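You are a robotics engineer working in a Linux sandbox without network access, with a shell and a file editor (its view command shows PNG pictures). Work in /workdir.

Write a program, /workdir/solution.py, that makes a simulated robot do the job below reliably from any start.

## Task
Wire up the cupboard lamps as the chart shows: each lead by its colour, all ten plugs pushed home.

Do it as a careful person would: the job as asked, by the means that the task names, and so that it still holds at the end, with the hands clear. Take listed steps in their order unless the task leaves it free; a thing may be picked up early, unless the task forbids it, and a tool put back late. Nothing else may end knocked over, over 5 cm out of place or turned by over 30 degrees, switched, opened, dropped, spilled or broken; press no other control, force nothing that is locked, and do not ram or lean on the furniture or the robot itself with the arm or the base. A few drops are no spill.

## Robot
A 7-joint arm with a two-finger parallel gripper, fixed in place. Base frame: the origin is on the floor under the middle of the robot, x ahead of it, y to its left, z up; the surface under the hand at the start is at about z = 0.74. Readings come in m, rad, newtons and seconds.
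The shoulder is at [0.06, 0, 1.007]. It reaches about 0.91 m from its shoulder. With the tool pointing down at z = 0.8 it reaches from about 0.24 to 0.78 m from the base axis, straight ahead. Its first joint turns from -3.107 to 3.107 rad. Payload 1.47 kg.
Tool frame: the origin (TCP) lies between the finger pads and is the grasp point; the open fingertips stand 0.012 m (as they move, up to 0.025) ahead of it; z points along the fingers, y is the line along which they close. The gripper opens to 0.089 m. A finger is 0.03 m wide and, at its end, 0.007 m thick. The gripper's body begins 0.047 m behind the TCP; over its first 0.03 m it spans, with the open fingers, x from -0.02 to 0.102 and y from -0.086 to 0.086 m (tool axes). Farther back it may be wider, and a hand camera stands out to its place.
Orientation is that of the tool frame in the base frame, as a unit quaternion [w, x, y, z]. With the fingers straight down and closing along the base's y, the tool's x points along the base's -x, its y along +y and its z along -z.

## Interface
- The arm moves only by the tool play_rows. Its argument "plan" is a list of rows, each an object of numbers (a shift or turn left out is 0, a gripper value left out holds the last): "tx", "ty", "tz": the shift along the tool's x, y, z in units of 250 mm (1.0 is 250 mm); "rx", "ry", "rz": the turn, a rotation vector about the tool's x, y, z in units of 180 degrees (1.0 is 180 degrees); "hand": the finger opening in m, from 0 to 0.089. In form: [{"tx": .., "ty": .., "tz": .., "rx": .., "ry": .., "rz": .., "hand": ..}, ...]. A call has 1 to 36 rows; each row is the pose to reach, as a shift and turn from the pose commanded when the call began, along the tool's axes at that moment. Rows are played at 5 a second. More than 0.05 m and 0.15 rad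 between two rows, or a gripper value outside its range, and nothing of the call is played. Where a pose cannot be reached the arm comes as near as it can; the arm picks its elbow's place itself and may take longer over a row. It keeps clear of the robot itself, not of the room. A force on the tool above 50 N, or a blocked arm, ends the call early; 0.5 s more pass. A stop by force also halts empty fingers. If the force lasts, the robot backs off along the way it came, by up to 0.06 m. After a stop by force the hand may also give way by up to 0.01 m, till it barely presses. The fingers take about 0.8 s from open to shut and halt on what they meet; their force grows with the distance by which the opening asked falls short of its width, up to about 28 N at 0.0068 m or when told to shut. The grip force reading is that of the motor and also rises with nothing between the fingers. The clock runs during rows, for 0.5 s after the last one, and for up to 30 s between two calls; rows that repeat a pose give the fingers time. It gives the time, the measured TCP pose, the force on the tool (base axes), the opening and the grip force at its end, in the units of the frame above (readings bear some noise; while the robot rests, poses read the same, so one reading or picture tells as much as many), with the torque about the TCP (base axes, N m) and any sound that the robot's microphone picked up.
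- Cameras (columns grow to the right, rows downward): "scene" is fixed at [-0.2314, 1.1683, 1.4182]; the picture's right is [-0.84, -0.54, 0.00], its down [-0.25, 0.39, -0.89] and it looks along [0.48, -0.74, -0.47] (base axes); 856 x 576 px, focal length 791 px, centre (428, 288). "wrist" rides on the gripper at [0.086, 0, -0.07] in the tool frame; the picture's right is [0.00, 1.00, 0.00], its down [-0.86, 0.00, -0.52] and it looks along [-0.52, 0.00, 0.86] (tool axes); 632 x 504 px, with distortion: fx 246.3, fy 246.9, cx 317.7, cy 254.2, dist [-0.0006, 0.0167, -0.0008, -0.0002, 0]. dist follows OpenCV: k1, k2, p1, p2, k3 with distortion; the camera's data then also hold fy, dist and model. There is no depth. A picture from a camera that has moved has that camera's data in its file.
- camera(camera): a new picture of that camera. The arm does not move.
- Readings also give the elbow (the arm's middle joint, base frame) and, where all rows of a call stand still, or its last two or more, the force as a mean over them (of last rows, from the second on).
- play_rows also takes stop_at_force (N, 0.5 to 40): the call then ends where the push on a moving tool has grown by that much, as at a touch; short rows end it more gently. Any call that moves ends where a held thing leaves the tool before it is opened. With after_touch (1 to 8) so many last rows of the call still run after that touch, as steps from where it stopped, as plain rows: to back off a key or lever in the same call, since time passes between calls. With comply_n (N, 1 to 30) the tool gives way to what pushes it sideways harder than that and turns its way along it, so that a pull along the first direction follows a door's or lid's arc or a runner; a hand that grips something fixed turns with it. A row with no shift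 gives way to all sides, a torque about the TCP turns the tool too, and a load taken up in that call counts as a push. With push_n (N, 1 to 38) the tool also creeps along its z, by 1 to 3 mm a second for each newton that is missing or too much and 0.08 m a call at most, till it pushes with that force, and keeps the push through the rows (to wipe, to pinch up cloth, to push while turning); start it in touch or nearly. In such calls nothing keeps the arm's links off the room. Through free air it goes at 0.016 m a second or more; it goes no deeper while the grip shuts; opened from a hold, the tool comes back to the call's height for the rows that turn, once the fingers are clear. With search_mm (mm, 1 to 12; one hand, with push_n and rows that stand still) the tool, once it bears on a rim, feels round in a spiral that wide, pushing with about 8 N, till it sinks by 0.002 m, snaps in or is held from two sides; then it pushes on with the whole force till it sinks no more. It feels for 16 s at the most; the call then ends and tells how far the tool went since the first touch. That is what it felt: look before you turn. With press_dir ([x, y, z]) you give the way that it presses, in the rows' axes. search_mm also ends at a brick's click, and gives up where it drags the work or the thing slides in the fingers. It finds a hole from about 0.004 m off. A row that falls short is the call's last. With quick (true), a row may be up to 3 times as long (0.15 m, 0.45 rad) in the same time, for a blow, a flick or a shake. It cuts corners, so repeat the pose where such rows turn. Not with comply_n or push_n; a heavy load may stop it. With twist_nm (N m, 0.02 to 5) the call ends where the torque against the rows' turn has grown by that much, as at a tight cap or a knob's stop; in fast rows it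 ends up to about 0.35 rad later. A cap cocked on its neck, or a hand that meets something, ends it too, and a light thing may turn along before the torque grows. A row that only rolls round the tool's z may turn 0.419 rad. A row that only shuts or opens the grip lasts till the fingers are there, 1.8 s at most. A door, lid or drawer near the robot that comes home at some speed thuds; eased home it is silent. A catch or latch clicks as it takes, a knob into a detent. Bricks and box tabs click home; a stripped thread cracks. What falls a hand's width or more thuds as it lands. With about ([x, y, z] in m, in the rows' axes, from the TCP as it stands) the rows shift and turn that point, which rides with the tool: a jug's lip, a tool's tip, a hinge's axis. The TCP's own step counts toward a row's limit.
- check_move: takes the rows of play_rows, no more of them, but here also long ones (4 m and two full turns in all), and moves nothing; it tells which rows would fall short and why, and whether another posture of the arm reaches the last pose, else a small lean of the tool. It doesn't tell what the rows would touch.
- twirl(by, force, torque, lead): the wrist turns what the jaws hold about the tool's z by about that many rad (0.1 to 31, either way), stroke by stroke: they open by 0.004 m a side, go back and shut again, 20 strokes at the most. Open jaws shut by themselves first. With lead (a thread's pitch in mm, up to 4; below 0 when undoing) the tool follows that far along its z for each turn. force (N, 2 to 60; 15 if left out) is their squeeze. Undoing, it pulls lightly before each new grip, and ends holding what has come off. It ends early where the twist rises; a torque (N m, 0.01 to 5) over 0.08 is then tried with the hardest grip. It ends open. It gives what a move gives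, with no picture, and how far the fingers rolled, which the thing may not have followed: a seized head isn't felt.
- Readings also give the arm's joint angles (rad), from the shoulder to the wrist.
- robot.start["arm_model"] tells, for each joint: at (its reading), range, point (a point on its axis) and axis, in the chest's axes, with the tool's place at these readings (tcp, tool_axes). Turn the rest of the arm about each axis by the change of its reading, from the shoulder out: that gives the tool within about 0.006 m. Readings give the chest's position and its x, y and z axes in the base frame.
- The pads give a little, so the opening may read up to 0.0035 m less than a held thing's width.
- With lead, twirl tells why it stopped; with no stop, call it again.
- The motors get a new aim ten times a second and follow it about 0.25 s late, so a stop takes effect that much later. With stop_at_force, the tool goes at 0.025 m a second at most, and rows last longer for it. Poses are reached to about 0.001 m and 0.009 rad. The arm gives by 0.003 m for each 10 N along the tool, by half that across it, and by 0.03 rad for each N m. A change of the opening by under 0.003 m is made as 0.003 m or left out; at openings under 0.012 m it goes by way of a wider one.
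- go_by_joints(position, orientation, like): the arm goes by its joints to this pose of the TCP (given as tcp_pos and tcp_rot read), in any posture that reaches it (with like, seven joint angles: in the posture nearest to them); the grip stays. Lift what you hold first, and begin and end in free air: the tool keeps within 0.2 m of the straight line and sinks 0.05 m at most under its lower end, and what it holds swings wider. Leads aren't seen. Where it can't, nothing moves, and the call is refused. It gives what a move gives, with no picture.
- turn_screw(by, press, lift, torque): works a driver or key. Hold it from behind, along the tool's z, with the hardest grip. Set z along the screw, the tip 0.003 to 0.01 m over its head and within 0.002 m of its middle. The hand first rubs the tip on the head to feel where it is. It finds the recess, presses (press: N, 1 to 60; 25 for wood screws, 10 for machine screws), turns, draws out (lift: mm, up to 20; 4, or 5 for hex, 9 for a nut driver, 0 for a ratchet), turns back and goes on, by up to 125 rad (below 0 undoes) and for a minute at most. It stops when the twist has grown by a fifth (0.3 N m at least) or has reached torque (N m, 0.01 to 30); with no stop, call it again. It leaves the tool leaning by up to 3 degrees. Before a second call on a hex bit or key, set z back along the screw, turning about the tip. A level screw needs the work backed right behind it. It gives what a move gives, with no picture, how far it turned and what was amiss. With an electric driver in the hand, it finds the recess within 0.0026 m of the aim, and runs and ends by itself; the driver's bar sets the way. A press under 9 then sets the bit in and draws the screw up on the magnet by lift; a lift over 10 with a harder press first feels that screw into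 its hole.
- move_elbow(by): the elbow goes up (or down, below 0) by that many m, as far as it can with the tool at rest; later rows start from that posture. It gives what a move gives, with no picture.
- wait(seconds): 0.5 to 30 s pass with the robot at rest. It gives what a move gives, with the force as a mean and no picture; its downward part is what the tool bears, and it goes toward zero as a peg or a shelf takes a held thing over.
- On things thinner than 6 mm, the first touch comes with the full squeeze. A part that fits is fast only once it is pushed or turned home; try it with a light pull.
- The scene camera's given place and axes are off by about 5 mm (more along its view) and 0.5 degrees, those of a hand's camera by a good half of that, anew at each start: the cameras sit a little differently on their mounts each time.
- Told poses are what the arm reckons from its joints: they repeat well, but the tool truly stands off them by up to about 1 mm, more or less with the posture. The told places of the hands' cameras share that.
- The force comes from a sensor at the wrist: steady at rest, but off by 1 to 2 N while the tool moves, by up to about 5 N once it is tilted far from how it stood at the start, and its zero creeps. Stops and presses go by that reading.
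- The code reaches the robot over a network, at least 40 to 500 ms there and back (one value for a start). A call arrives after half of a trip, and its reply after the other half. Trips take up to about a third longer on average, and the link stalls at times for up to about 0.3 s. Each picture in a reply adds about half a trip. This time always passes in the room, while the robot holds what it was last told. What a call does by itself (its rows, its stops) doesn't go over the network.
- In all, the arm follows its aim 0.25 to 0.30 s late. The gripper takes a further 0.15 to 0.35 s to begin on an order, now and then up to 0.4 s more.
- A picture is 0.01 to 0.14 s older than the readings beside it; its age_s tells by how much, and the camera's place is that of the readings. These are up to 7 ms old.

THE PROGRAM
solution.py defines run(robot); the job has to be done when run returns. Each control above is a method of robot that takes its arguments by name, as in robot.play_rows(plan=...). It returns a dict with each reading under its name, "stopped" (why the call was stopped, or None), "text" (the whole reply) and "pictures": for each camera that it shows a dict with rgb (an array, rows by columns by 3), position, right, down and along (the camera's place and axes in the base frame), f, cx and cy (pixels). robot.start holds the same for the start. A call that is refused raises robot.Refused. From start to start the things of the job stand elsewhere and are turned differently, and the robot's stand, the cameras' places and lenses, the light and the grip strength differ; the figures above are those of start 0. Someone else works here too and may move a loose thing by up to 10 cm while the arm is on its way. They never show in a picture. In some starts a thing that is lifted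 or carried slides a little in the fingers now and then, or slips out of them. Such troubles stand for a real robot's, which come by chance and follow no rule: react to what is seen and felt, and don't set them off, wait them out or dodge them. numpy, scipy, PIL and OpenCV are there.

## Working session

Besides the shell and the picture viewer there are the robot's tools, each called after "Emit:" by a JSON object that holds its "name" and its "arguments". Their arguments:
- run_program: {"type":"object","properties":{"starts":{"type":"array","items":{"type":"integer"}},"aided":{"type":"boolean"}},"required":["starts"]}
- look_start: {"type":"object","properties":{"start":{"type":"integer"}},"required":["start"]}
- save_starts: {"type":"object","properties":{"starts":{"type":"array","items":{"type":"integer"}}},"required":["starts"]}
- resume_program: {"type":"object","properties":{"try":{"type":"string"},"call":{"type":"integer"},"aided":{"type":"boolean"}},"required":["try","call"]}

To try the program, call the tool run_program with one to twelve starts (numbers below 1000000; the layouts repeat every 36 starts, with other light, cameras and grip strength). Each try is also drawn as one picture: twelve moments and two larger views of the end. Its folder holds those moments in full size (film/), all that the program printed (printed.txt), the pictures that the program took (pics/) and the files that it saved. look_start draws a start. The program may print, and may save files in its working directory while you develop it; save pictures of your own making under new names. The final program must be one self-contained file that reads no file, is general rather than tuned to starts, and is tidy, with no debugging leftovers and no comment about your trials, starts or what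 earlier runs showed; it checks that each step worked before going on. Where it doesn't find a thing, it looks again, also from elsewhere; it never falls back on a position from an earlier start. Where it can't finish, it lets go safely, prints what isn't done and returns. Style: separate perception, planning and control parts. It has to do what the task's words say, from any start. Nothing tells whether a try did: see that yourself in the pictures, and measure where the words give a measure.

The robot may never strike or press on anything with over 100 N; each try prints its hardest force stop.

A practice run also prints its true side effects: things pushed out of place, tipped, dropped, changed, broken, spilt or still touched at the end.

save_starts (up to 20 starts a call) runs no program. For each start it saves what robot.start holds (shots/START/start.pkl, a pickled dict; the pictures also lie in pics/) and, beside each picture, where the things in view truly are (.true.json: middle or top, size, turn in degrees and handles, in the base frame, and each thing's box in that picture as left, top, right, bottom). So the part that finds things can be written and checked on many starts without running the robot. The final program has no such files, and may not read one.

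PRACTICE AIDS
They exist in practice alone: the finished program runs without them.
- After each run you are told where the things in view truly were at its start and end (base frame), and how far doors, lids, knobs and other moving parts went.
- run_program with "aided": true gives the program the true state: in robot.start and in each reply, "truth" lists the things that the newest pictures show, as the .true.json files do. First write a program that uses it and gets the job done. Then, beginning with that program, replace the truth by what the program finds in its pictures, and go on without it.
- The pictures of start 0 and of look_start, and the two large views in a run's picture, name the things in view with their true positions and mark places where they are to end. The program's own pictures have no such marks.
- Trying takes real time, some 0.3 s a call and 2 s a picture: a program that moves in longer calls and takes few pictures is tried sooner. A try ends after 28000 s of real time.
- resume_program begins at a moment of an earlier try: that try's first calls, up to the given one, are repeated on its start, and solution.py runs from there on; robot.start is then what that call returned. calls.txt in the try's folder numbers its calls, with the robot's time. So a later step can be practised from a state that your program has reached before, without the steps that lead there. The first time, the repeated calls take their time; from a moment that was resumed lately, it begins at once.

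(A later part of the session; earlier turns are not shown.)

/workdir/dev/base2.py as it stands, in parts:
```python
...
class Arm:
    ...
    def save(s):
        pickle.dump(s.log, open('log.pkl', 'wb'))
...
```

Emit:
{"name": "run_program", "arguments": {"starts": [367529,640955,62037,175107,580862,287533], "aided": false}}

```text
start 367529: the program ran to its end; ended at 934 s after 545 calls; force stops 0; side effects: none; picture: runs/050_start367529/film.png
truly, at the start (base frame, m): black lead middle [0.579, 0.491, 0.743]; black plug middle [0.57, 0.593, 0.746], turned -84.0 degrees; black plug middle [0.588, 0.39, 0.746], turned -84.0 degrees; grey lead middle [0.475, 0.368, 0.743]; grey plug middle [0.507, 0.464, 0.746], turned -109.0 degrees; grey plug middle [0.442, 0.271, 0.746], turned -111.0 degrees; red lead middle [0.53, 0.153, 0.743]; red plug middle [0.528, 0.265, 0.746], turned -95.0 degrees; red plug middle [0.531, 0.041, 0.746], turned -90.0 degrees; yellow lead middle [0.505, 0.156, 0.743]; yellow plug middle [0.505, 0.343, 0.746], turned -174.0 degrees; yellow plug middle [0.506, -0.031, 0.746], turned -160.0 degrees; blue lead middle [0.795, 0.208, 0.743]; blue plug middle [0.757, 0.477, 0.746], turned -119.0 degrees; blue plug middle [0.836, -0.058, 0.746], turned -67.0 degrees
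truly, at the end (base frame, m): black lead middle [0.56, 0.449, 0.771]; black plug middle [0.616, 0.406, 0.776], turned 90.0 degrees; black plug middle [0.616, 0.491, 0.776], turned -90.0 degrees; grey lead middle [0.561, 0.314, 0.766]; grey plug middle [0.616, 0.356, 0.776], turned 27.0 degrees; grey plug middle [0.615, 0.271, 0.775], turned 179.0 degrees; red lead middle [0.559, 0.104, 0.766]; red plug middle [0.616, 0.156, 0.776], turned -74.0 degrees; red plug middle [0.616, 0.051, 0.776], turned 115.0 degrees; yellow lead middle [0.54, 0.07, 0.755]; yellow plug middle [0.616, -0.049, 0.776], turned 80.0 degrees; yellow plug middle [0.615, 0.191, 0.775], turned 90.0 degrees; blue lead middle [0.795, 0.208, 0.743]; blue plug middle [0.757, 0.477, 0.746], turned -127.0 degrees; blue plug middle [0.836, -0.058, 0.747], turned -92.0 degrees
Setback with blue: the fingers did not close on the cord.
Setback with blue: the fingers did not close on the cord.
Setback with blue: the fingers did not close on the cord.
Setback with blue: the fingers did not close on the cord.
Setback with blue: the cord does not come free of the chart.
Not done: no plug is home in splitter A, coffee lamp.

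start 640955: the program ran to its end; ended at 721 s after 489 calls; force stops 0; side effects: none; picture: runs/050_start640955/film.png
truly, at the start (base frame, m): black lead middle [0.454, 0.521, 0.745]; black plug middle [0.404, 0.61, 0.746], turned -53.0 degrees; black plug middle [0.504, 0.432, 0.746], turned -67.0 degrees; grey lead middle [0.457, 0.537, 0.743]; grey plug middle [0.483, 0.635, 0.746], turned -101.0 degrees; grey plug middle [0.427, 0.44, 0.746], turned -102.0 degrees; red lead middle [0.459, 0.103, 0.745]; red plug middle [0.519, 0.197, 0.746], turned -127.0 degrees; red plug middle [0.406, 0.005, 0.746], turned -107.0 degrees; yellow lead middle [0.473, 0.115, 0.743]; yellow plug middle [0.449, 0.298, 0.746], turned -97.0 degrees; yellow plug middle [0.496, -0.068, 0.746], turned -103.0 degrees; blue lead middle [0.744, 0.155, 0.742]; blue plug middle [0.756, 0.426, 0.746], turned -170.0 degrees; blue plug middle [0.732, -0.116, 0.746], turned -144.0 degrees
truly, at the end (base frame, m): black lead middle [0.511, 0.499, 0.768]; black plug middle [0.566, 0.456, 0.776], turned 82.0 degrees; black plug middle [0.566, 0.541, 0.776], turned -90.0 degrees; grey lead middle [0.511, 0.364, 0.768]; grey plug middle [0.566, 0.406, 0.776], turned -75.0 degrees; grey plug middle [0.566, 0.321, 0.776], turned -132.0 degrees; red lead middle [0.508, 0.154, 0.767]; red plug middle [0.566, 0.206, 0.776], turned -34.0 degrees; red plug middle [0.566, 0.101, 0.776], turned -131.0 degrees; yellow lead middle [0.49, 0.125, 0.759]; yellow plug middle [0.566, 0.001, 0.776], turned 90.0 degrees; yellow plug middle [0.566, 0.241, 0.776], turned 124.0 degrees; blue lead middle [0.461, 0.09, 0.755]; blue plug middle [0.566, -0.099, 0.776], turned 90.0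 degrees; blue plug middle [0.566, 0.276, 0.776], turned 133.0 degrees
All ten plugs are home.

start 62037: the program ran to its end; ended at 729 s after 484 calls; force stops 0; side effects: none; picture: runs/050_start62037/film.png
truly, at the start (base frame, m): black lead middle [0.511, 0.33, 0.743]; black plug middle [0.465, 0.421, 0.746], turned -62.0 degrees; black plug middle [0.557, 0.239, 0.746], turned -62.0 degrees; grey lead middle [0.57, 0.426, 0.743]; grey plug middle [0.55, 0.525, 0.746], turned -79.0 degrees; grey plug middle [0.59, 0.326, 0.746], turned -81.0 degrees; red lead middle [0.567, 0.045, 0.743]; red plug middle [0.56, 0.157, 0.746], turned -92.0 degrees; red plug middle [0.573, -0.067, 0.746], turned -88.0 degrees; yellow lead middle [0.54, -0.024, 0.743]; yellow plug middle [0.496, 0.157, 0.746], turned -168.0 degrees; yellow plug middle [0.584, -0.205, 0.746], turned -155.0 degrees; blue lead middle [0.782, 0.083, 0.742]; blue plug middle [0.757, 0.353, 0.746], turned -163.0 degrees; blue plug middle [0.808, -0.188, 0.746], turned -136.0 degrees
truly, at the end (base frame, m): black lead middle [0.56, 0.398, 0.769]; black plug middle [0.615, 0.356, 0.776], turned 171.0 degrees; black plug middle [0.615, 0.441, 0.776], turned -5.0 degrees; grey lead middle [0.561, 0.264, 0.768]; grey plug middle [0.616, 0.221, 0.776], turned 7.0 degrees; grey plug middle [0.616, 0.306, 0.776], turned 72.0 degrees; red lead middle [0.558, 0.054, 0.767]; red plug middle [0.616, 0.106, 0.776], turned -59.0 degrees; red plug middle [0.616, 0.001, 0.776], turned -92.0 degrees; yellow lead middle [0.54, 0.025, 0.757]; yellow plug middle [0.615, 0.141, 0.775], turned -4.0 degrees; yellow plug middle [0.616, -0.099, 0.776], turned -90.0 degrees; blue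 lead middle [0.511, -0.009, 0.755]; blue plug middle [0.616, -0.199, 0.776], turned 90.0 degrees; blue plug middle [0.616, 0.176, 0.776], turned 109.0 degrees; basket divider middle [0.735, 0.834, 0.809], turned -90.0 degrees
All ten plugs are home.

start 175107: the program ran to its end; ended at 818 s after 555 calls; force stops 0; side effects: none; picture: runs/050_start175107/film.png
truly, at the start (base frame, m): black lead middle [0.445, 0.413, 0.743]; black plug middle [0.456, 0.514, 0.746], turned -95.0 degrees; black plug middle [0.434, 0.312, 0.746], turned -95.0 degrees; grey lead middle [0.38, 0.537, 0.743]; grey plug middle [0.416, 0.632, 0.746], turned -111.0 degrees; grey plug middle [0.343, 0.442, 0.746], turned -114.0 degrees; red lead middle [0.469, 0.063, 0.743]; red plug middle [0.474, 0.175, 0.746], turned -98.0 degrees; red plug middle [0.464, -0.049, 0.746], turned -94.0 degrees; yellow lead middle [0.419, 0.192, 0.743]; yellow plug middle [0.408, 0.378, 0.746], turned -171.0 degrees; yellow plug middle [0.431, 0.005, 0.746], turned -157.0 degrees; blue lead middle [0.669, 0.225, 0.742]; blue plug middle [0.674, 0.497, 0.746], turned -169.0 degrees; blue plug middle [0.664, -0.047, 0.746], turned -142.0 degrees
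truly, at the end (base frame, m): black lead middle [0.461, 0.498, 0.768]; black plug middle [0.515, 0.456, 0.776], turned 22.0 degrees; black plug middle [0.516, 0.541, 0.776], turned 100.0 degrees; grey lead middle [0.461, 0.364, 0.77]; grey plug middle [0.515, 0.406, 0.777], turned 166.0 degrees; grey plug middle [0.516, 0.321, 0.776], turned -136.0 degrees; red lead middle [0.458, 0.154, 0.765]; red plug middle [0.515, 0.101, 0.775], turned 2.0 degrees; red plug middle [0.515, 0.206, 0.776], turned 178.0 degrees; yellow lead middle [0.439, 0.121, 0.755]; yellow plug middle [0.515, 0.241, 0.775], turned -90.0 degrees; blue lead middle [0.41, 0.09, 0.754]; blue plug middle [0.515, 0.276, 0.775], turned 169.0 degrees
Setback with grey: the plug did not go all the way into dimmer OUT.
All ten plugs are home.

start 580862: the program ran to its end; ended at 771 s after 494 calls; force stops 0; side effects: none; picture: runs/050_start580862/film.png
truly, at the start (base frame, m): black lead middle [0.303, 0.445, 0.743]; black plug middle [0.318, 0.546, 0.746], turned -98.0 degrees; black plug middle [0.287, 0.345, 0.746], turned -97.0 degrees; grey lead middle [0.387, 0.53, 0.743]; grey plug middle [0.426, 0.624, 0.746], turned -113.0 degrees; grey plug middle [0.348, 0.436, 0.746], turned -115.0 degrees; red lead middle [0.406, 0.085, 0.743]; red plug middle [0.37, 0.191, 0.746], turned -77.0 degrees; red plug middle [0.442, -0.021, 0.746], turned -73.0 degrees; yellow lead middle [0.342, 0.063, 0.743]; yellow plug middle [0.298, 0.245, 0.746], turned -161.0 degrees; yellow plug middle [0.386, -0.118, 0.746], turned -146.0 degrees; blue lead middle [0.648, 0.296, 0.742]; blue plug middle [0.69, 0.027, 0.746], turned -133.0 degrees
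truly, at the end (base frame, m): black lead middle [0.411, 0.499, 0.768]; black plug middle [0.466, 0.541, 0.776], turned 91.0 degrees; black plug middle [0.466, 0.456, 0.776], turned -117.0 degrees; grey lead middle [0.411, 0.364, 0.768]; grey plug middle [0.466, 0.406, 0.776], turned -144.0 degrees; grey plug middle [0.466, 0.321, 0.776], turned -132.0 degrees; red lead middle [0.408, 0.154, 0.767]; red plug middle [0.466, 0.206, 0.776], turned 78.0 degrees; red plug middle [0.466, 0.101, 0.776], turned -2.0 degrees; yellow lead middle [0.39, 0.125, 0.758]; yellow plug middle [0.466, 0.001, 0.776], turned 90.0 degrees; yellow plug middle [0.466, 0.241, 0.776], turned 100.0 degrees; blue lead middle [0.361, 0.09, 0.754]; blue plug middle [0.466, -0.099, 0.776], turned 90.0 degrees; blue plug middle [0.465, 0.276, 0.776], turned 151.0 degrees
All ten plugs are home.

start 287533: the program ran to its end; ended at 898 s after 514 calls; force stops 0; side effects: none; picture: runs/050_start287533/film.png
truly, at the start (base frame, m): black lead middle [0.424, 0.553, 0.745]; black plug middle [0.399, 0.651, 0.746], turned -84.0 degrees; black plug middle [0.469, 0.462, 0.747], turned -58.0 degrees; grey lead middle [0.438, 0.543, 0.743]; grey plug middle [0.487, 0.632, 0.746], turned -91.0 degrees; grey plug middle [0.395, 0.451, 0.746], turned -90.0 degrees; red lead middle [0.472, 0.204, 0.743]; red plug middle [0.453, 0.314, 0.746], turned 94.0 degrees; red plug middle [0.492, 0.094, 0.746], turned 99.0 degrees; yellow lead middle [0.478, 0.028, 0.744]; yellow plug middle [0.498, 0.212, 0.747], turned -101.0 degrees; yellow plug middle [0.475, -0.159, 0.746], turned -80.0 degrees; blue lead middle [0.702, 0.264, 0.742]; blue plug middle [0.681, 0.535,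 0.746], turned -163.0 degrees; blue plug middle [0.723, -0.007, 0.746], turned -137.0 degrees
truly, at the end (base frame, m): black lead middle [0.46, 0.498, 0.771]; black plug middle [0.516, 0.456, 0.776], turned 79.0 degrees; black plug middle [0.515, 0.541, 0.776], turned 13.0 degrees; grey lead middle [0.461, 0.364, 0.768]; grey plug middle [0.516, 0.321, 0.776], turned 66.0 degrees; grey plug middle [0.516, 0.406, 0.776], turned -104.0 degrees; red lead middle [0.458, 0.154, 0.766]; red plug middle [0.515, 0.206, 0.775], turned -7.0 degrees; red plug middle [0.516, 0.101, 0.776], turned -110.0 degrees; yellow lead middle [0.439, 0.125, 0.759]; yellow plug middle [0.516, 0.001, 0.776], turned 90.0 degrees; yellow plug middle [0.515, 0.241, 0.776], turned -179.0 degrees; blue lead middle [0.411, 0.091, 0.754]; blue plug middle [0.516, -0.099, 0.776], turned 90.0 degrees; blue plug middle [0.515, 0.276, 0.775], turned -177.0 degrees
Setback with black: the black plug is not where it was.
All ten plugs are home.
```

```bash
cd /workdir && cmp solution.py dev/bak/solution_final2.py && echo same; ls runs/050_start367529 runs/050_start175107 runs/050_start175107/film; python3 -c "
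for s in [367529, 640955, 62037, 175107, 580862, 287533, 257769, 989848, 307275, 574655, 222753, 665051]: print(s, s%36)"
```

```text
same
runs/050_start175107:
calls.txt
film
film.png
pics
printed.txt
solution.py

runs/050_start175107/film:
00_0s.png
01_39s.png
02_72s.png
03_113s.png
04_141s.png
05_203s.png
06_256s.png
07_353s.png
08_437s.png
09_600s.png
10_703s.png
11_818s.png

runs/050_start367529:
calls.txt
film
film.png
pics
printed.txt
solution.py
367529 5
640955 11
62037 9
175107 3
580862 2
287533 1
257769 9
989848 28
307275 15
574655 23
222753 21
665051 23
```

View /workdir/runs/050_start367529/film.png

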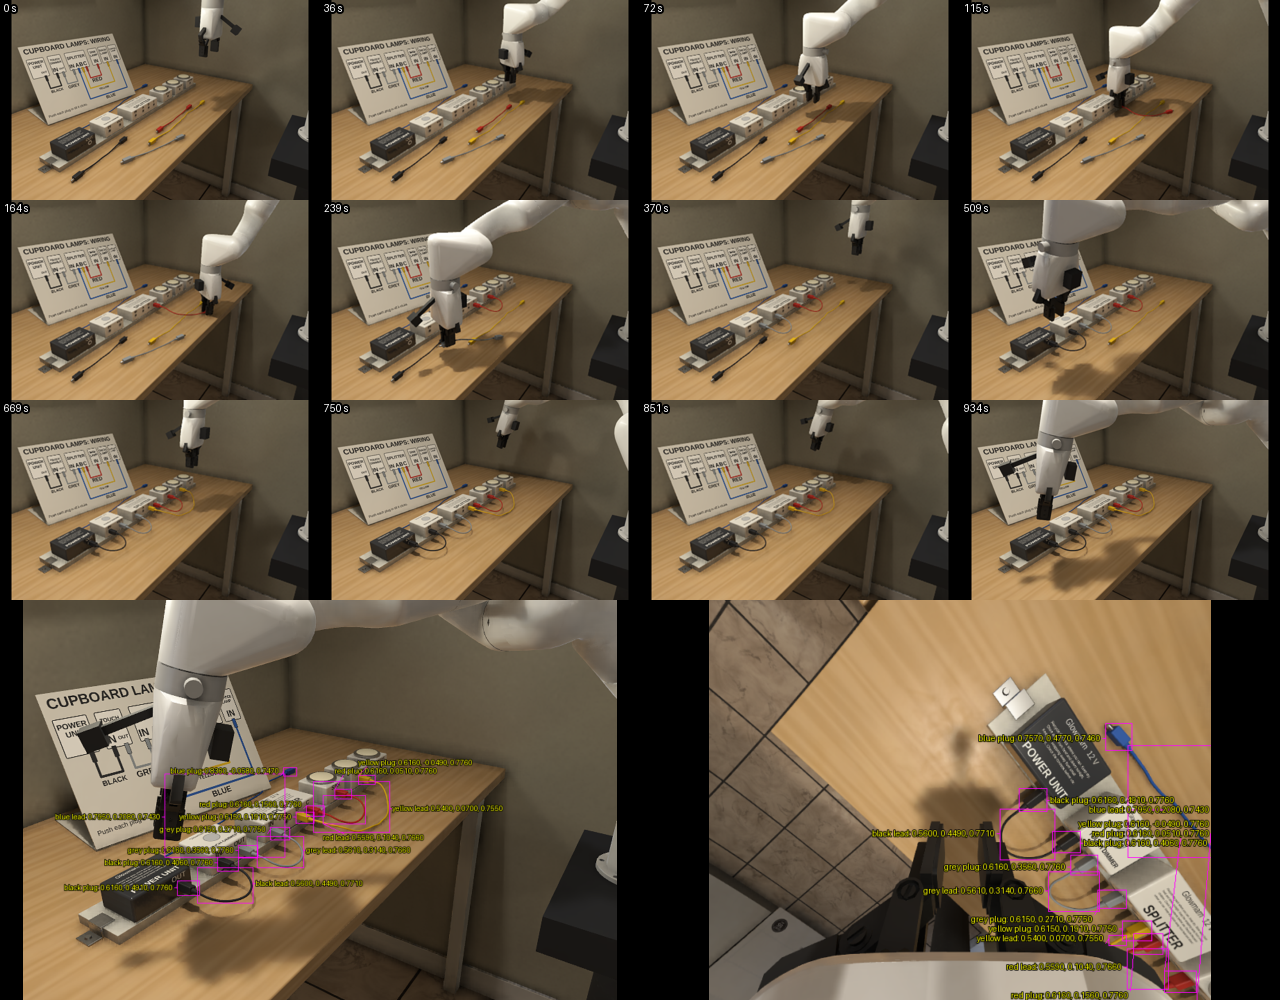

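View /workdir/runs/050_start175107/film.png

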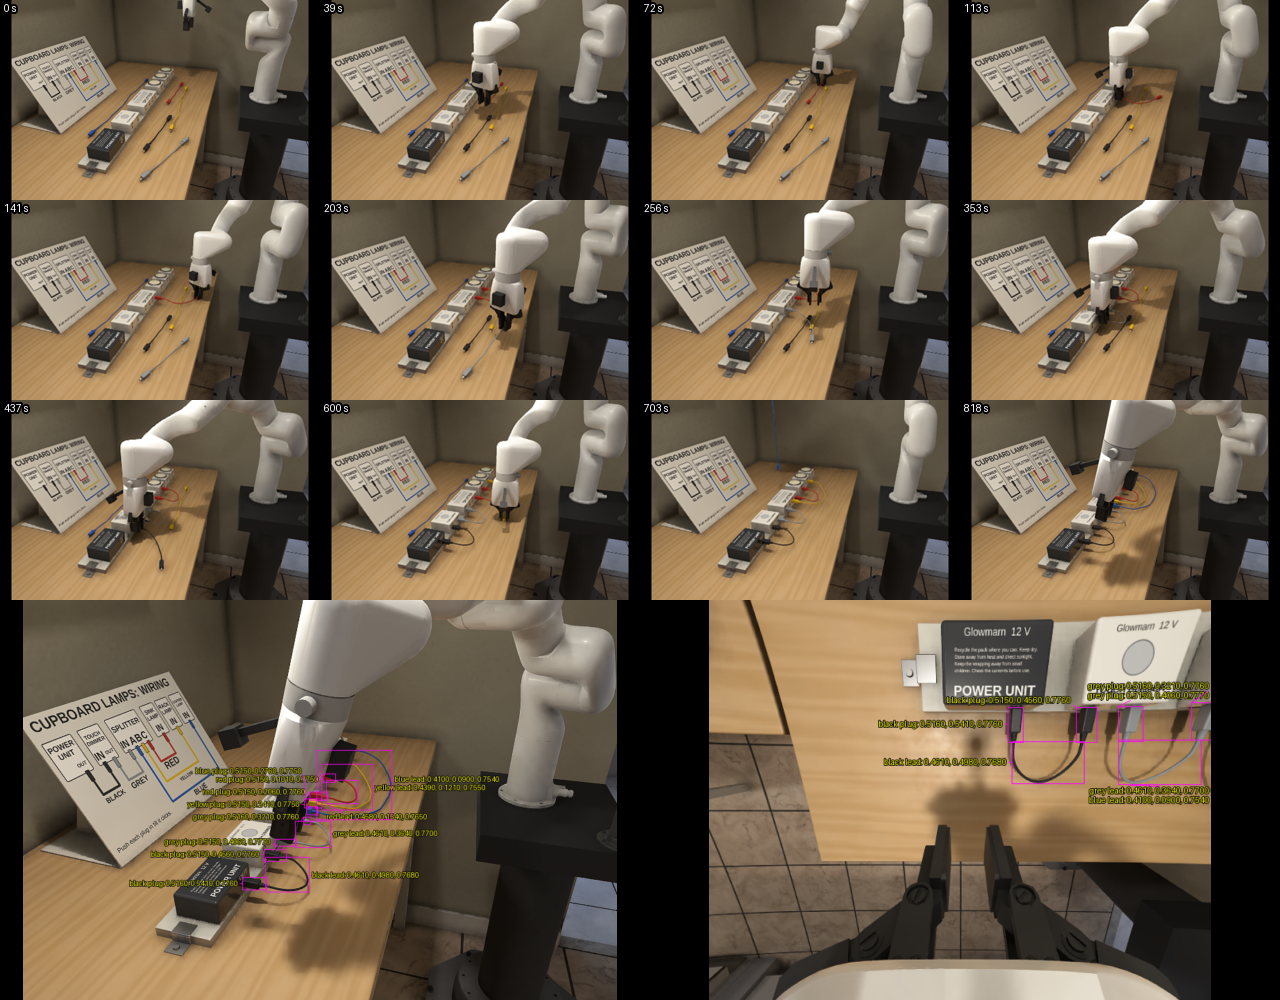

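```bash
cd /workdir && ls runs/050_start175107/pics | tail -12; tail -75 runs/050_start367529/calls.txt | cut -c1-220; grep -n "def holding" -A8 src/60_arm.py; ls runs/050_start367529/pics | grep png | tail -60 | tr '\n' ' '
```

```text
567_wrist.json
567_wrist.png
569_wrist.json
569_wrist.png
599_wrist.json
599_wrist.png
601_wrist.json
601_wrist.png
603_wrist.json
603_wrist.png
605_wrist.json
605_wrist.png
471 806.4 s camera
472 810.2 s go_by_joints
473 811.9 s play_rows
474 813.6 s play_rows
475 816.2 s play_rows
476 817.9 s play_rows
477 819.0 s play_rows
478 820.9 s play_rows
479 822.4 s play_rows
480 824.3 s play_rows
481 826.4 s play_rows
482 829.6 s go_by_joints
483 830.0 s camera
484 831.9 s go_by_joints
485 832.2 s camera
486 835.0 s go_by_joints
487 835.4 s camera
488 837.6 s go_by_joints
489 838.0 s camera
490 842.8 s play_rows
491 843.1 s camera
492 845.1 s go_by_joints
493 845.5 s camera
494 848.4 s go_by_joints
495 848.7 s camera
496 851.4 s play_rows
497 851.8 s camera
498 855.3 s play_rows
499 855.7 s camera
500 858.4 s play_rows
501 858.7 s camera
502 861.5 s play_rows
503 861.8 s camera
504 863.5 s camera
505 867.4 s go_by_joints
506 869.2 s play_rows
507 870.9 s play_rows
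508 873.5 s play_rows
509 875.4 s play_rows
510 876.4 s play_rows
511 878.3 s play_rows
512 880.0 s play_rows
513 881.9 s play_rows
514 884.0 s play_rows
515 886.8 s go_by_joints
516 887.1 s camera
517 890.7 s play_rows
518 891.0 s camera
519 893.1 s go_by_joints
520 893.4 s camera
521 895.4 s go_by_joints
522 895.8 s camera
523 900.5 s play_rows
524 900.9 s camera
525 902.9 s go_by_joints
526 903.3 s camera
527 906.1 s go_by_joints
528 906.5 s camera
529 910.2 s play_rows
530 910.5 s camera
531 912.6 s go_by_joints
532 913.0 s camera
533 914.7 s go_by_joints
534 915.1 s camera
535 916.8 s go_by_joints
536 917.2 s camera
537 921.0 s play_rows
538 921.4 s camera
539 924.1 s go_by_joints
540 924.4 s camera
541 926.4 s go_by_joints
542 926.8 s camera
543 930.5 s play_rows
544 930.8 s camera
545 933.4 s play_rows
35:    def holding(self):
36-        """Whether the fingers are shut on something as wide as a plug."""
37-        return between(self.width, 0.0095, 0.016)
38-
39:    def holding_cord(self):
40-        return between(self.width, 0.0005, 0.008)
41-
42-    def _play(self, poses, hand=None, free=True, **options):
43-        """Play one row for each pose; tells whether all of them were played and reached."""
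44-        start, rows = self.aim, []
45-        for pose in poses:
46-            values = np.r_[start.into(pose.p) / 0.25, turn_between(start.R, pose.R) / np.pi]
47-            rows.append(dict(zip(("tx", "ty", "tz", "rx", "ry", "rz"), values.tolist())))
439_wrist.png 441_wrist.png 443_wrist.png 445_wrist.png 447_wrist.png 449_wrist.png 451_wrist.png 453_wrist.png 454_scene.png 466_wrist.png 468_wrist.png 470_wrist.png 472_wrist.png 474_wrist.png 476_wrist.png 479_wrist.png 481_wrist.png 483_wrist.png 485_wrist.png 487_wrist.png 488_scene.png 500_wrist.png 502_wrist.png 504_wrist.png 506_wrist.png 508_wrist.png 510_wrist.png 513_wrist.png 515_wrist.png 517_wrist.png 519_wrist.png 521_wrist.png 522_scene.png 534_wrist.png 536_wrist.png 538_wrist.png 540_wrist.png 542_wrist.png 544_wrist.png 546_wrist.png 549_wrist.png 551_wrist.png 553_wrist.png 555_wrist.png 556_scene.png 568_wrist.png 570_wrist.png 572_wrist.png 574_wrist.png 576_wrist.png 578_wrist.png 580_wrist.png 583_wrist.png 585_wrist.png 587_wrist.png 589_wrist.png 591_wrist.png 593_wrist.png 595_wrist.png 597_wrist.png 
```

```bash
cd /workdir; cat src/60_arm.py
```

```text
# ======================================================================================
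# Control: the arm
# ======================================================================================

class Setback(Exception):
    """A step did not work; the job goes on from a new look."""


class Snag(Setback):
    """The cord of the held plug has pulled tight."""


class Arm:
    """Moves the tool to poses in the base frame and keeps track of the commanded pose."""

    ROW_TIME, MOST_ROWS = 0.2, 36

    def __init__(self, robot):
        self.robot = robot
        self.kinematics = Kinematics(robot.start)
        self.snaps = self.knocks = 0  # how often a plug was heard to snap home, and a hard force stopped the arm
        self._take(robot.start)
        self.aim = self.pose

    def _take(self, reply):
        w, x, y, z = reply["tcp_rot"]
        self.reply = reply
        self.pose = Frame(np.array(reply["tcp_pos"], float), Rotation.from_quat([x, y, z, w]).as_matrix())
        self.force = np.array(reply["ft_force"], float)
        self.width = float(reply["width"])
        self.joints = np.array(reply["joint angles"], float)
        self.snaps += any(line.startswith("heard") and "snap" in line for line in reply["text"].splitlines())
        self.knocks += "passed its limit" in (reply["stopped"] or "")

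    def holding(self):
        """Whether the fingers are shut on something as wide as a plug."""
        return between(self.width, 0.0095, 0.016)

    def holding_cord(self):
        return between(self.width, 0.0005, 0.008)

    def _play(self, poses, hand=None, free=True, **options):
        """Play one row for each pose; tells whether all of them were played and reached."""
        start, rows = self.aim, []
        for pose in poses:
            values = np.r_[start.into(pose.p) / 0.25, turn_between(start.R, pose.R) / np.pi]
            rows.append(dict(zip(("tx", "ty", "tz", "rx", "ry", "rz"), values.tolist())))
            if hand is not None:
                rows[-1]["hand"] = float(hand)
        try:
            self._take(self.robot.play_rows(plan=rows, **options))
        except self.robot.Refused:
            return False
        text = self.reply["text"]
        complete = not self.reply["stopped"] and "out of reach" not in text
        if complete:
            self.aim = poses[-1]
            if free:
                self._reconcile()
        elif "on the row's line" in text and len(poses) > 1:
            way = np.array([start.p] + [pose.p for pose in poses])
            dense = np.concatenate([np.linspace(a, b, 20) for a, b in zip(way, way[1:])])
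            nearest = np.argmin(np.linalg.norm(dense - self.pose.p, axis=1))
            self.aim = Frame(dense[nearest], poses[nearest // 20].R)
        else:
            self.aim = self.pose
        return complete

    def _reconcile(self):
        """In free air the tool stands where it is commanded to, but for a small scatter."""
        shift, rotvec = self.aim.into(self.pose.p), turn_between(self.aim.R, self.pose.R)
        trust = 1.0 if np.linalg.norm(shift) > 0.002 or np.linalg.norm(rotvec) > 0.02 else 0.25
        self.aim = self.aim.offset(trust * shift, trust * rotvec)

    def move(self, *waypoints, speed=0.2, turn_rate=0.65, hand=None, gently=False, free=True, **options):
        """Go through the waypoints (m/s, rad/s); `gently` eases in and out. Tells whether it got there."""
        poses, last = [], self.aim
        for waypoint in waypoints:
            change = self.kinematics.coordinates(waypoint) - self.kinematics.coordinates(last)
            seconds = max(np.linalg.norm(change[:3]) / speed, np.linalg.norm(change[3:]) / turn_rate)
            if seconds > 0.02 or waypoint is waypoints[-1]:
                count = int(np.ceil(seconds * (1.6 if gently else 1.0) / self.ROW_TIME + 1e-6))
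                shares = np.arange(1, count + 1) / count
                poses += self.kinematics.blend(last, waypoint, 0.5 - 0.5 * np.cos(np.pi * shares) if gently else shares)
                last = waypoint
        poses.append(poses[-1])
        while poses:
            count = 1
            while (count < min(len(poses), self.MOST_ROWS)
                   and np.linalg.norm(turn_between(self.aim.R, poses[count].R)) < 2.8):
                count += 1
            if not self._play(poses[:count], hand, free and count == len(poses), **options):
                return False
            poses = poses[count:]
        return True

    def grip(self, opening):
        self._play([self.aim], opening, free=False)

    def nudge(self, aim):
        """One short row, in touch with something."""
        self._play([aim], free=False)

    def feel_for_hole(self, direction):
        """Press lightly this way and spiral till what is held sinks in."""
        self._play([self.aim] * 3, free=False, push_n=8, search_mm=7, press_dir=(direction @ self.aim.R).tolist())
        self.aim = self.pose

    def swing_to(self, pose):
        """Go by the joints, ending with the elbow up. Tells whether that was possible."""
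        joints = self.kinematics.solve(pose)
        if joints is None:
            return False
        x, y, z, w = Rotation.from_matrix(pose.R).as_quat().tolist()
        try:
            self._take(self.robot.go_by_joints(position=pose.p.tolist(), orientation=[w, x, y, z], like=joints.tolist()))
        except self.robot.Refused:
            return False
        self.aim = self.pose if self.reply["stopped"] else pose
        return not self.reply["stopped"]

    def elbow_strayed(self):
        return abs(self.joints[2]) > 0.4

    def picture(self, camera):
        return self.robot.camera(camera=camera)["pictures"][camera]
```

```bash
cd /workdir && python3 - <<'E'
from PIL import Image
ims=[Image.open(f'runs/050_start175107/pics/{n}_wrist.png') for n in (599,601,603,605)]
W=Image.new('RGB',(1264,1008))
for i,im in enumerate(ims): W.paste(im,((i%2)*632,(i//2)*504))
W.save('v/c175107.png')
ims=[Image.open(f'runs/050_start367529/pics/{n}_wrist.png') for n in (447,449,451,453)]
W=Image.new('RGB',(1264,1008))
for i,im in enumerate(ims): W.paste(im,((i%2)*632,(i//2)*504))
W.save('v/c367529.png')
E
grep -n "def find_pinch" -B12 -A48 src/30_plugs.py; cat dev/hook.py dev/x7.py dev/x8.py dev/lg.py dev/rk.py
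```

```text
190-    for colour in sorted({"black" if colour == "grey" else colour for colour in loose if loose[colour]}):
191-        for guess in table_map.plug_guesses(colour)[:12]:
192-            views = sorted(table_map.views, key=lambda view: np.linalg.norm(view.camera.p - guess.p))[:3]
193-            plugs.append(identify_plug(views, colour, guess))
194-    distinct = []
195-    for plug in sorted(plugs, key=lambda plug: -plug.match):
196-        if (plug.match > 0.5 and sum(other.colour == plug.colour for other in distinct) < loose[plug.colour]
197-                and all(plug_box(other.frame).distance(plug.frame.p) > 0.002 for other in distinct)):
198-            distinct.append(plug)
199-    return distinct
200-
201-
202:def find_pinch(views, chart, colour, plugs):
203-    """Where the chart pinches the cord of this colour; None if it doesn't.
204-
205-    To reach a plug that is not in front of the chart, the cord must cross the line of its foot: beside it or under it.
206-    """
207-    images, masks = [view.cord_evidence(colour) for view in views], [view.open_sight for view in views]
208-
209-    def cord_at(xs, ys):
210-        """The cord's foremost place (chart frame) at each of these x where it shows."""
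211-        shows = mosaic(views, images, masks, grid(chart, xs, ys, 0.002))[0][..., 0] > 0.4
212-        return np.c_[xs, ys[shows.argmax(axis=0)] + 0.001][shows.any(axis=0)]
213-
214-    half, foot = CHART_WIDTH / 2, np.array([-0.004, -0.003])
215-    depths = [chart.into(plug.frame.p)[1] for plug in plugs if plug.colour == colour]
216-    blocked = [side for side in (-1, 1)
217-               if len(depths) < 2 or not len(cord_at(side * np.arange(half + 0.005, half + 0.35, 0.001), foot))]
218-    touches = [x for side in blocked for x, _ in cord_at(side * np.arange(0.0, half, 0.001), foot)]
219-    if sum(depth < 0 for depth in depths) >= len(blocked) or not touches:
220-        return None
221-    along = max(touches, key=abs)
222-    line = cord_at(along - np.sign(along) * np.arange(0.07, 0.24, 0.01), np.arange(-0.09, -0.002, 0.001))
223-    return Pinch(along, [chart.offset((*place, 0), (0, 0, heading(last - onward)))
224-                         for last, place, onward in zip(line, line[2:], line[4:])])
225-
226-
227-def gap_by_edges(view, seat):
228-    """Roughly how far a plug stands out from its seat, by the two end edges of its top."""
229-    xs, gaps = np.arange(-0.028, 0.018, 0.00025), np.arange(-0.002, PLUG_TIP - PLUG_FRONT, 0.00025)
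230-    top = view.sample(np.log(view.rgb + 12.0), grid(seat, xs, np.linspace(-0.0055, 0.0055, 12), PLUG_HALF))
231-    edges = np.sqrt(np.linalg.norm(np.gradient(top, axis=1), axis=2).mean(axis=0))
232-    return gaps[np.argmax(sum(np.interp(end - gaps, xs, edges) for end in (PLUG_FRONT, -PLUG_FRONT)))]
233-
234-
235-def socket_gap(views, bench, socket):
236-    """How far the plug in a socket stands out from home; None if no plug of its colour shows there.
237-
238-    The outline tells it more finely than the edges, unless something on the table beneath leads it astray.
239-    """
240-    seat, colour = bench.seat(socket), bench.plugged[socket]
241-    views = sorted(views, key=lambda view: np.linalg.norm(view.camera.p - seat.p))[:2]
242-    rough = gap_by_edges(views[0], seat)
243-    plug = fit_plug(views, colour, seat.offset((-rough, 0, 0)), (0.005, 0.0005, 0.0005, 0.1, 0.01, 0.01))
244-    fine = -seat.into(plug.frame.p)[0]
245-    gap = max(fine if abs(fine - rough) < 0.003 else rough, 0.0)
246-    return gap if agreement(views, colour, seat.offset((-gap, 0, 0))) > 0.4 else None

# ---- dev hook ----
import pickle as _pk, time as _tm, traceback as _tb
_LOG = open('log.txt', 'w'); _VIEWS = []; _STATE = {}
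def dlog(*a):
    print(*[np.round(x, 4).tolist() if isinstance(x, np.ndarray) else (round(float(x), 4) if isinstance(x, (float, np.floating)) else x) for x in a], file=_LOG, flush=True)
class _Spy:
    def __init__(s, r): s._r = r; s.start = r.start; s.Refused = r.Refused; s.n = 0; s.truth = None
    def __getattr__(s, name):
        f = getattr(s._r, name)
        def g(**k):
            s.n += 1
            try: o = f(**k)
            except Exception as e:
                dlog('#%d' % s.n, name, 'REFUSED', e); raise
            if name == 'camera': s.truth = o.get('truth')
            else:
                ex = [l[:150] for l in o['text'].split('\n') if not l.startswith(('clock','tcp_','chest','elbow','joints allow','width','finger_f','ft_f','moment','joint ang','mean force'))]
                dlog('  #%d' % s.n, name[:4], len(k.get('plan', [])), {a: b for a, b in k.items() if a in ('stop_at_force',)} or '', 't', o.get('clock'), o.get('tcp_pos'), 'ypr', np.round(np.degrees((Rotation.from_quat(np.roll(o['tcp_rot'], -1)) * Rotation.from_matrix(FINGERS_DOWN)).as_euler('ZYX')), 1), 'F', o.get('ft_force'), 'w', o.get('width'), 'q', np.round(o.get('joint angles', []), 1), ex or '')
            return o
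        return g
_snap = Eyes.snap
def _snap2(self):
    v = _snap(self); v.index = len(_VIEWS); pic = dict(v.picture); pic['rgb'] = cv2.imencode('.png', pic['rgb'])[1]
    _VIEWS.append(dict(picture=pic, tool=(v.tool.p, v.tool.R), opening=v.opening, truth=self.arm.robot.truth, call=self.arm.robot.n)); _STATE['eyes'] = self
    dlog('  #%d view %d' % (self.arm.robot.n, v.index))
    return v
Eyes.snap = _snap2
def _save():
    e = _STATE.get('eyes')
    if e is None: return
    b = e.bench; fr = lambda f: None if f is None else (f.p, f.R)
    _pk.dump(dict(views=_VIEWS, mount=e.mount, rail=fr(b.rail), chart=fr(b.chart), top=b.top, extra={k: v for k, v in _STATE.items() if k != 'eyes'}), open('data.pkl', 'wb'))
_run = run
def run(robot):
    t = _tm.time(); c = _tm.process_time()
    try: _run(_Spy(robot))
    except Exception:
        dlog(_tb.format_exc()); print(_tb.format_exc()[-600:])
    finally:
        dlog('real', _tm.time() - t, 'cpu', _tm.process_time() - c, 'rss', __import__('resource').getrusage(0).ru_maxrss // 1024); _save()
def _fmt(x):
    if isinstance(x, Frame): return 'F(%s ypr%s)' % (np.round(x.p, 4).tolist(), np.degrees(Rotation.from_matrix(x.R).as_euler('ZYX')).round(0).tolist())
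    if isinstance(x, Plug): return '%s %s m%.2f' % (x.colour, _fmt(x.frame), x.match)
    if isinstance(x, Landing): return 'L(%s %s c%.2f)' % (x.socket, _fmt(x.frame), x.cost)
    if isinstance(x, Route): return 'R(%s %s %s)' % (x.socket, _fmt(x.wary), _fmt(x.free))
    if isinstance(x, Grasp): return 'G(%s c%.1f)' % (_fmt(x.tool), x.cost)
    if isinstance(x, (list, tuple)): return '[' + ', '.join(_fmt(y) for y in x[:12]) + ']'
    if isinstance(x, np.ndarray): return str(np.round(x, 4).tolist()) if x.size < 8 else 'arr'
    if isinstance(x, (float, np.floating)): return '%.4f' % x
    if isinstance(x, (str, int, bool, np.bool_, dict, type(None))): return str(x)
    return '_'
def _trace(owner, name, args=None):
    f = globals()[name] if owner is None else getattr(owner, name)
    static = owner is not None and isinstance(owner.__dict__[name], staticmethod)
    def g(*a, **k):
        shown = ' '.join(_fmt(a[i]) for i in (args or ()) if i < len(a))
        try: r = f(*a, **k)
        except Setback as e:
            dlog('!', name, shown, 'SETBACK', e); raise
        dlog('>', name, shown, '->', _fmt(r)); return r
    if owner is None: globals()[name] = g
    else: setattr(owner, name, staticmethod(g) if static else g)
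exec(TRACES) if 'TRACES' in globals() else None
# blue lead only
_ltd = Job.leads_to_do
Job.leads_to_do = lambda self: [] if self.home.issuperset(self.wiring['blue']) else ['blue']
Job.MOST_STEPS = 7
# log the rocking
_cs = chart_shift
def chart_shift(a, b):
    s = _cs(a, b); e = _STATE['eyes']; bn = e.bench; tr = e.arm.robot.truth or []
    tr = tr['things'] if isinstance(tr, dict) else tr
    t = [(t['name'][:4], np.round(bn.chart.into(t['centre']) * 1000).astype(int).tolist()[:2]) for t in tr if 'chart' in t['name'] or t['name'] == 'blue plug']
    dlog('+', 'tcp', np.round(1000 * bn.chart.into(e.arm.pose.p)), 'w', e.arm.width, 'shift', s if s is None else round(s[0], 3), t)
    return s
_fp = find_pinch
def find_pinch(views, chart, colour, plugs):
    p = _fp(views, chart, colour, plugs); dlog('* pinch', colour, p and p.along, 'chart', chart.p, np.degrees(heading(chart.R[:, 0]))); return p
_rk = Hand.rock
def _rk2(self, r):
    o = _rk(self, r); dlog('* rock', o); return o
Hand.rock = _rk2
_dc = Hand.draw_cord
def _dc2(self, pose):
    if np.linalg.norm(pose.p - self.arm.aim.p) > 0.05: self.eyes.snap()
    _dc(self, pose)
Hand.draw_cord = _dc2
#!/usr/bin/env python3
"""lg.py RUN [from to]: compact log view; without range a digest.  RUN may be a prefix like 014"""
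import sys,re,glob,os
def short(l):
    l=re.sub(r"'stops so far[^']*',? ?",'',l); l=l.replace('the force on the tool changed by as much as was asked','force').replace("; the commanded pose now lies on the row's line, as far along as the tool got",' (line)').replace("{'stop_at_force': ",'{').replace(', ',',').replace('.0,',',').replace('.0]',']')
    l=re.sub(r'(?<![0-9])0\.','.',l)
    return l[:260]
runs=sorted(glob.glob(f'/workdir/runs/{sys.argv[1]}')) or sorted(glob.glob(f'/workdir/runs/{sys.argv[1]}_*'),key=lambda r:int(r.split('start')[-1]))
for run in runs:
  L=open(run+'/log.txt').read().split('\n')
  if len(sys.argv)>2:
    a,b=int(sys.argv[2]),int(sys.argv[3]); n=0
    for i,l in enumerate(L):
        m=re.match(r'  #(\d+)',l)
        if m: n=int(m.group(1))
        if a<=n<=b and 'find_plugs' not in l and not (i+1<len(L) and L[i+1].startswith('~')): print(short(l))
  else:
    n=0; out=os.path.basename(run)+':'; snapped=False; t=0
    for l in L:
        m=re.match(r'  #(\d+)',l)
        if m: n=int(m.group(1))
        m=re.search(r' t ([0-9.]+) ',l)
        if m: t=m.group(1)
        if l.startswith('> approach'): out+=f" |{n} {l.split()[2][:3]}"; snapped=False
        elif l.startswith('~') and l.rstrip().endswith('S') and not snapped:
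            v=re.findall(r'\[([^\]]*)\]',l); out+=' %.0fN'%-float(v[1].split(',')[0]); snapped=True
        elif l.startswith('> enter') and 'False' in l: out+=' miss'
        elif l.startswith('> feel'): out+=' feel'
        elif l.startswith('> push_home') and 'False' in l: out+=' nosnap'
        elif l.startswith('> inspect_socket'): out+=' insp('+l[17:].replace(' -> ',' ')+')'
        elif l.startswith(('> press_home','> unplug')): out+=' '+l[2:].split(' ->')[0]; snapped=False
        elif l.startswith('! step'): out+=f" !{n}"+l.split('SETBACK')[-1][:60]+'\n   '
        elif l.startswith(('Trace','  File','*')) : out+='\n'+l
        elif l.startswith('real'): out+=f' t={t} real={float(l.split()[1]):.0f} '+' '.join(l.split()[2:]).replace(' ','=',1)
        if 'stopped' in l and 'passed its limit' in l: out+=f' HARD#{n}'
        if 'out of reach,' in l: out+=f' OOR#{n}'
        if 'heard' in l and 'snap' not in l: out+=' (%s#%d)'%(re.search(r"heard: ([^']*)",l).group(1),n)
    print(out[:2500])
#!/usr/bin/env python3
"""rk.py RUN: one line per tug (last step), plus events"""
import re,sys
last=None
def flush():
    global last
    if last: print(last[1]); last=None
for l in open(f'/workdir/runs/{sys.argv[1]}/log.txt'):
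    if l.startswith('+'):
        hi=float(re.search(r'tcp \[[^,]*,[^,]*, ([^\]]*)\]',l)[1])>65
        if last and last[0]!=hi: flush()
        last=(hi,l.strip().replace("'",'').replace('.0,',',').replace('.0]',']').replace('blue, ','').replace('(','').replace(')','')[:110])
    elif l.startswith(('*','!')): flush(); print(l.strip()[:110])
flush()
```

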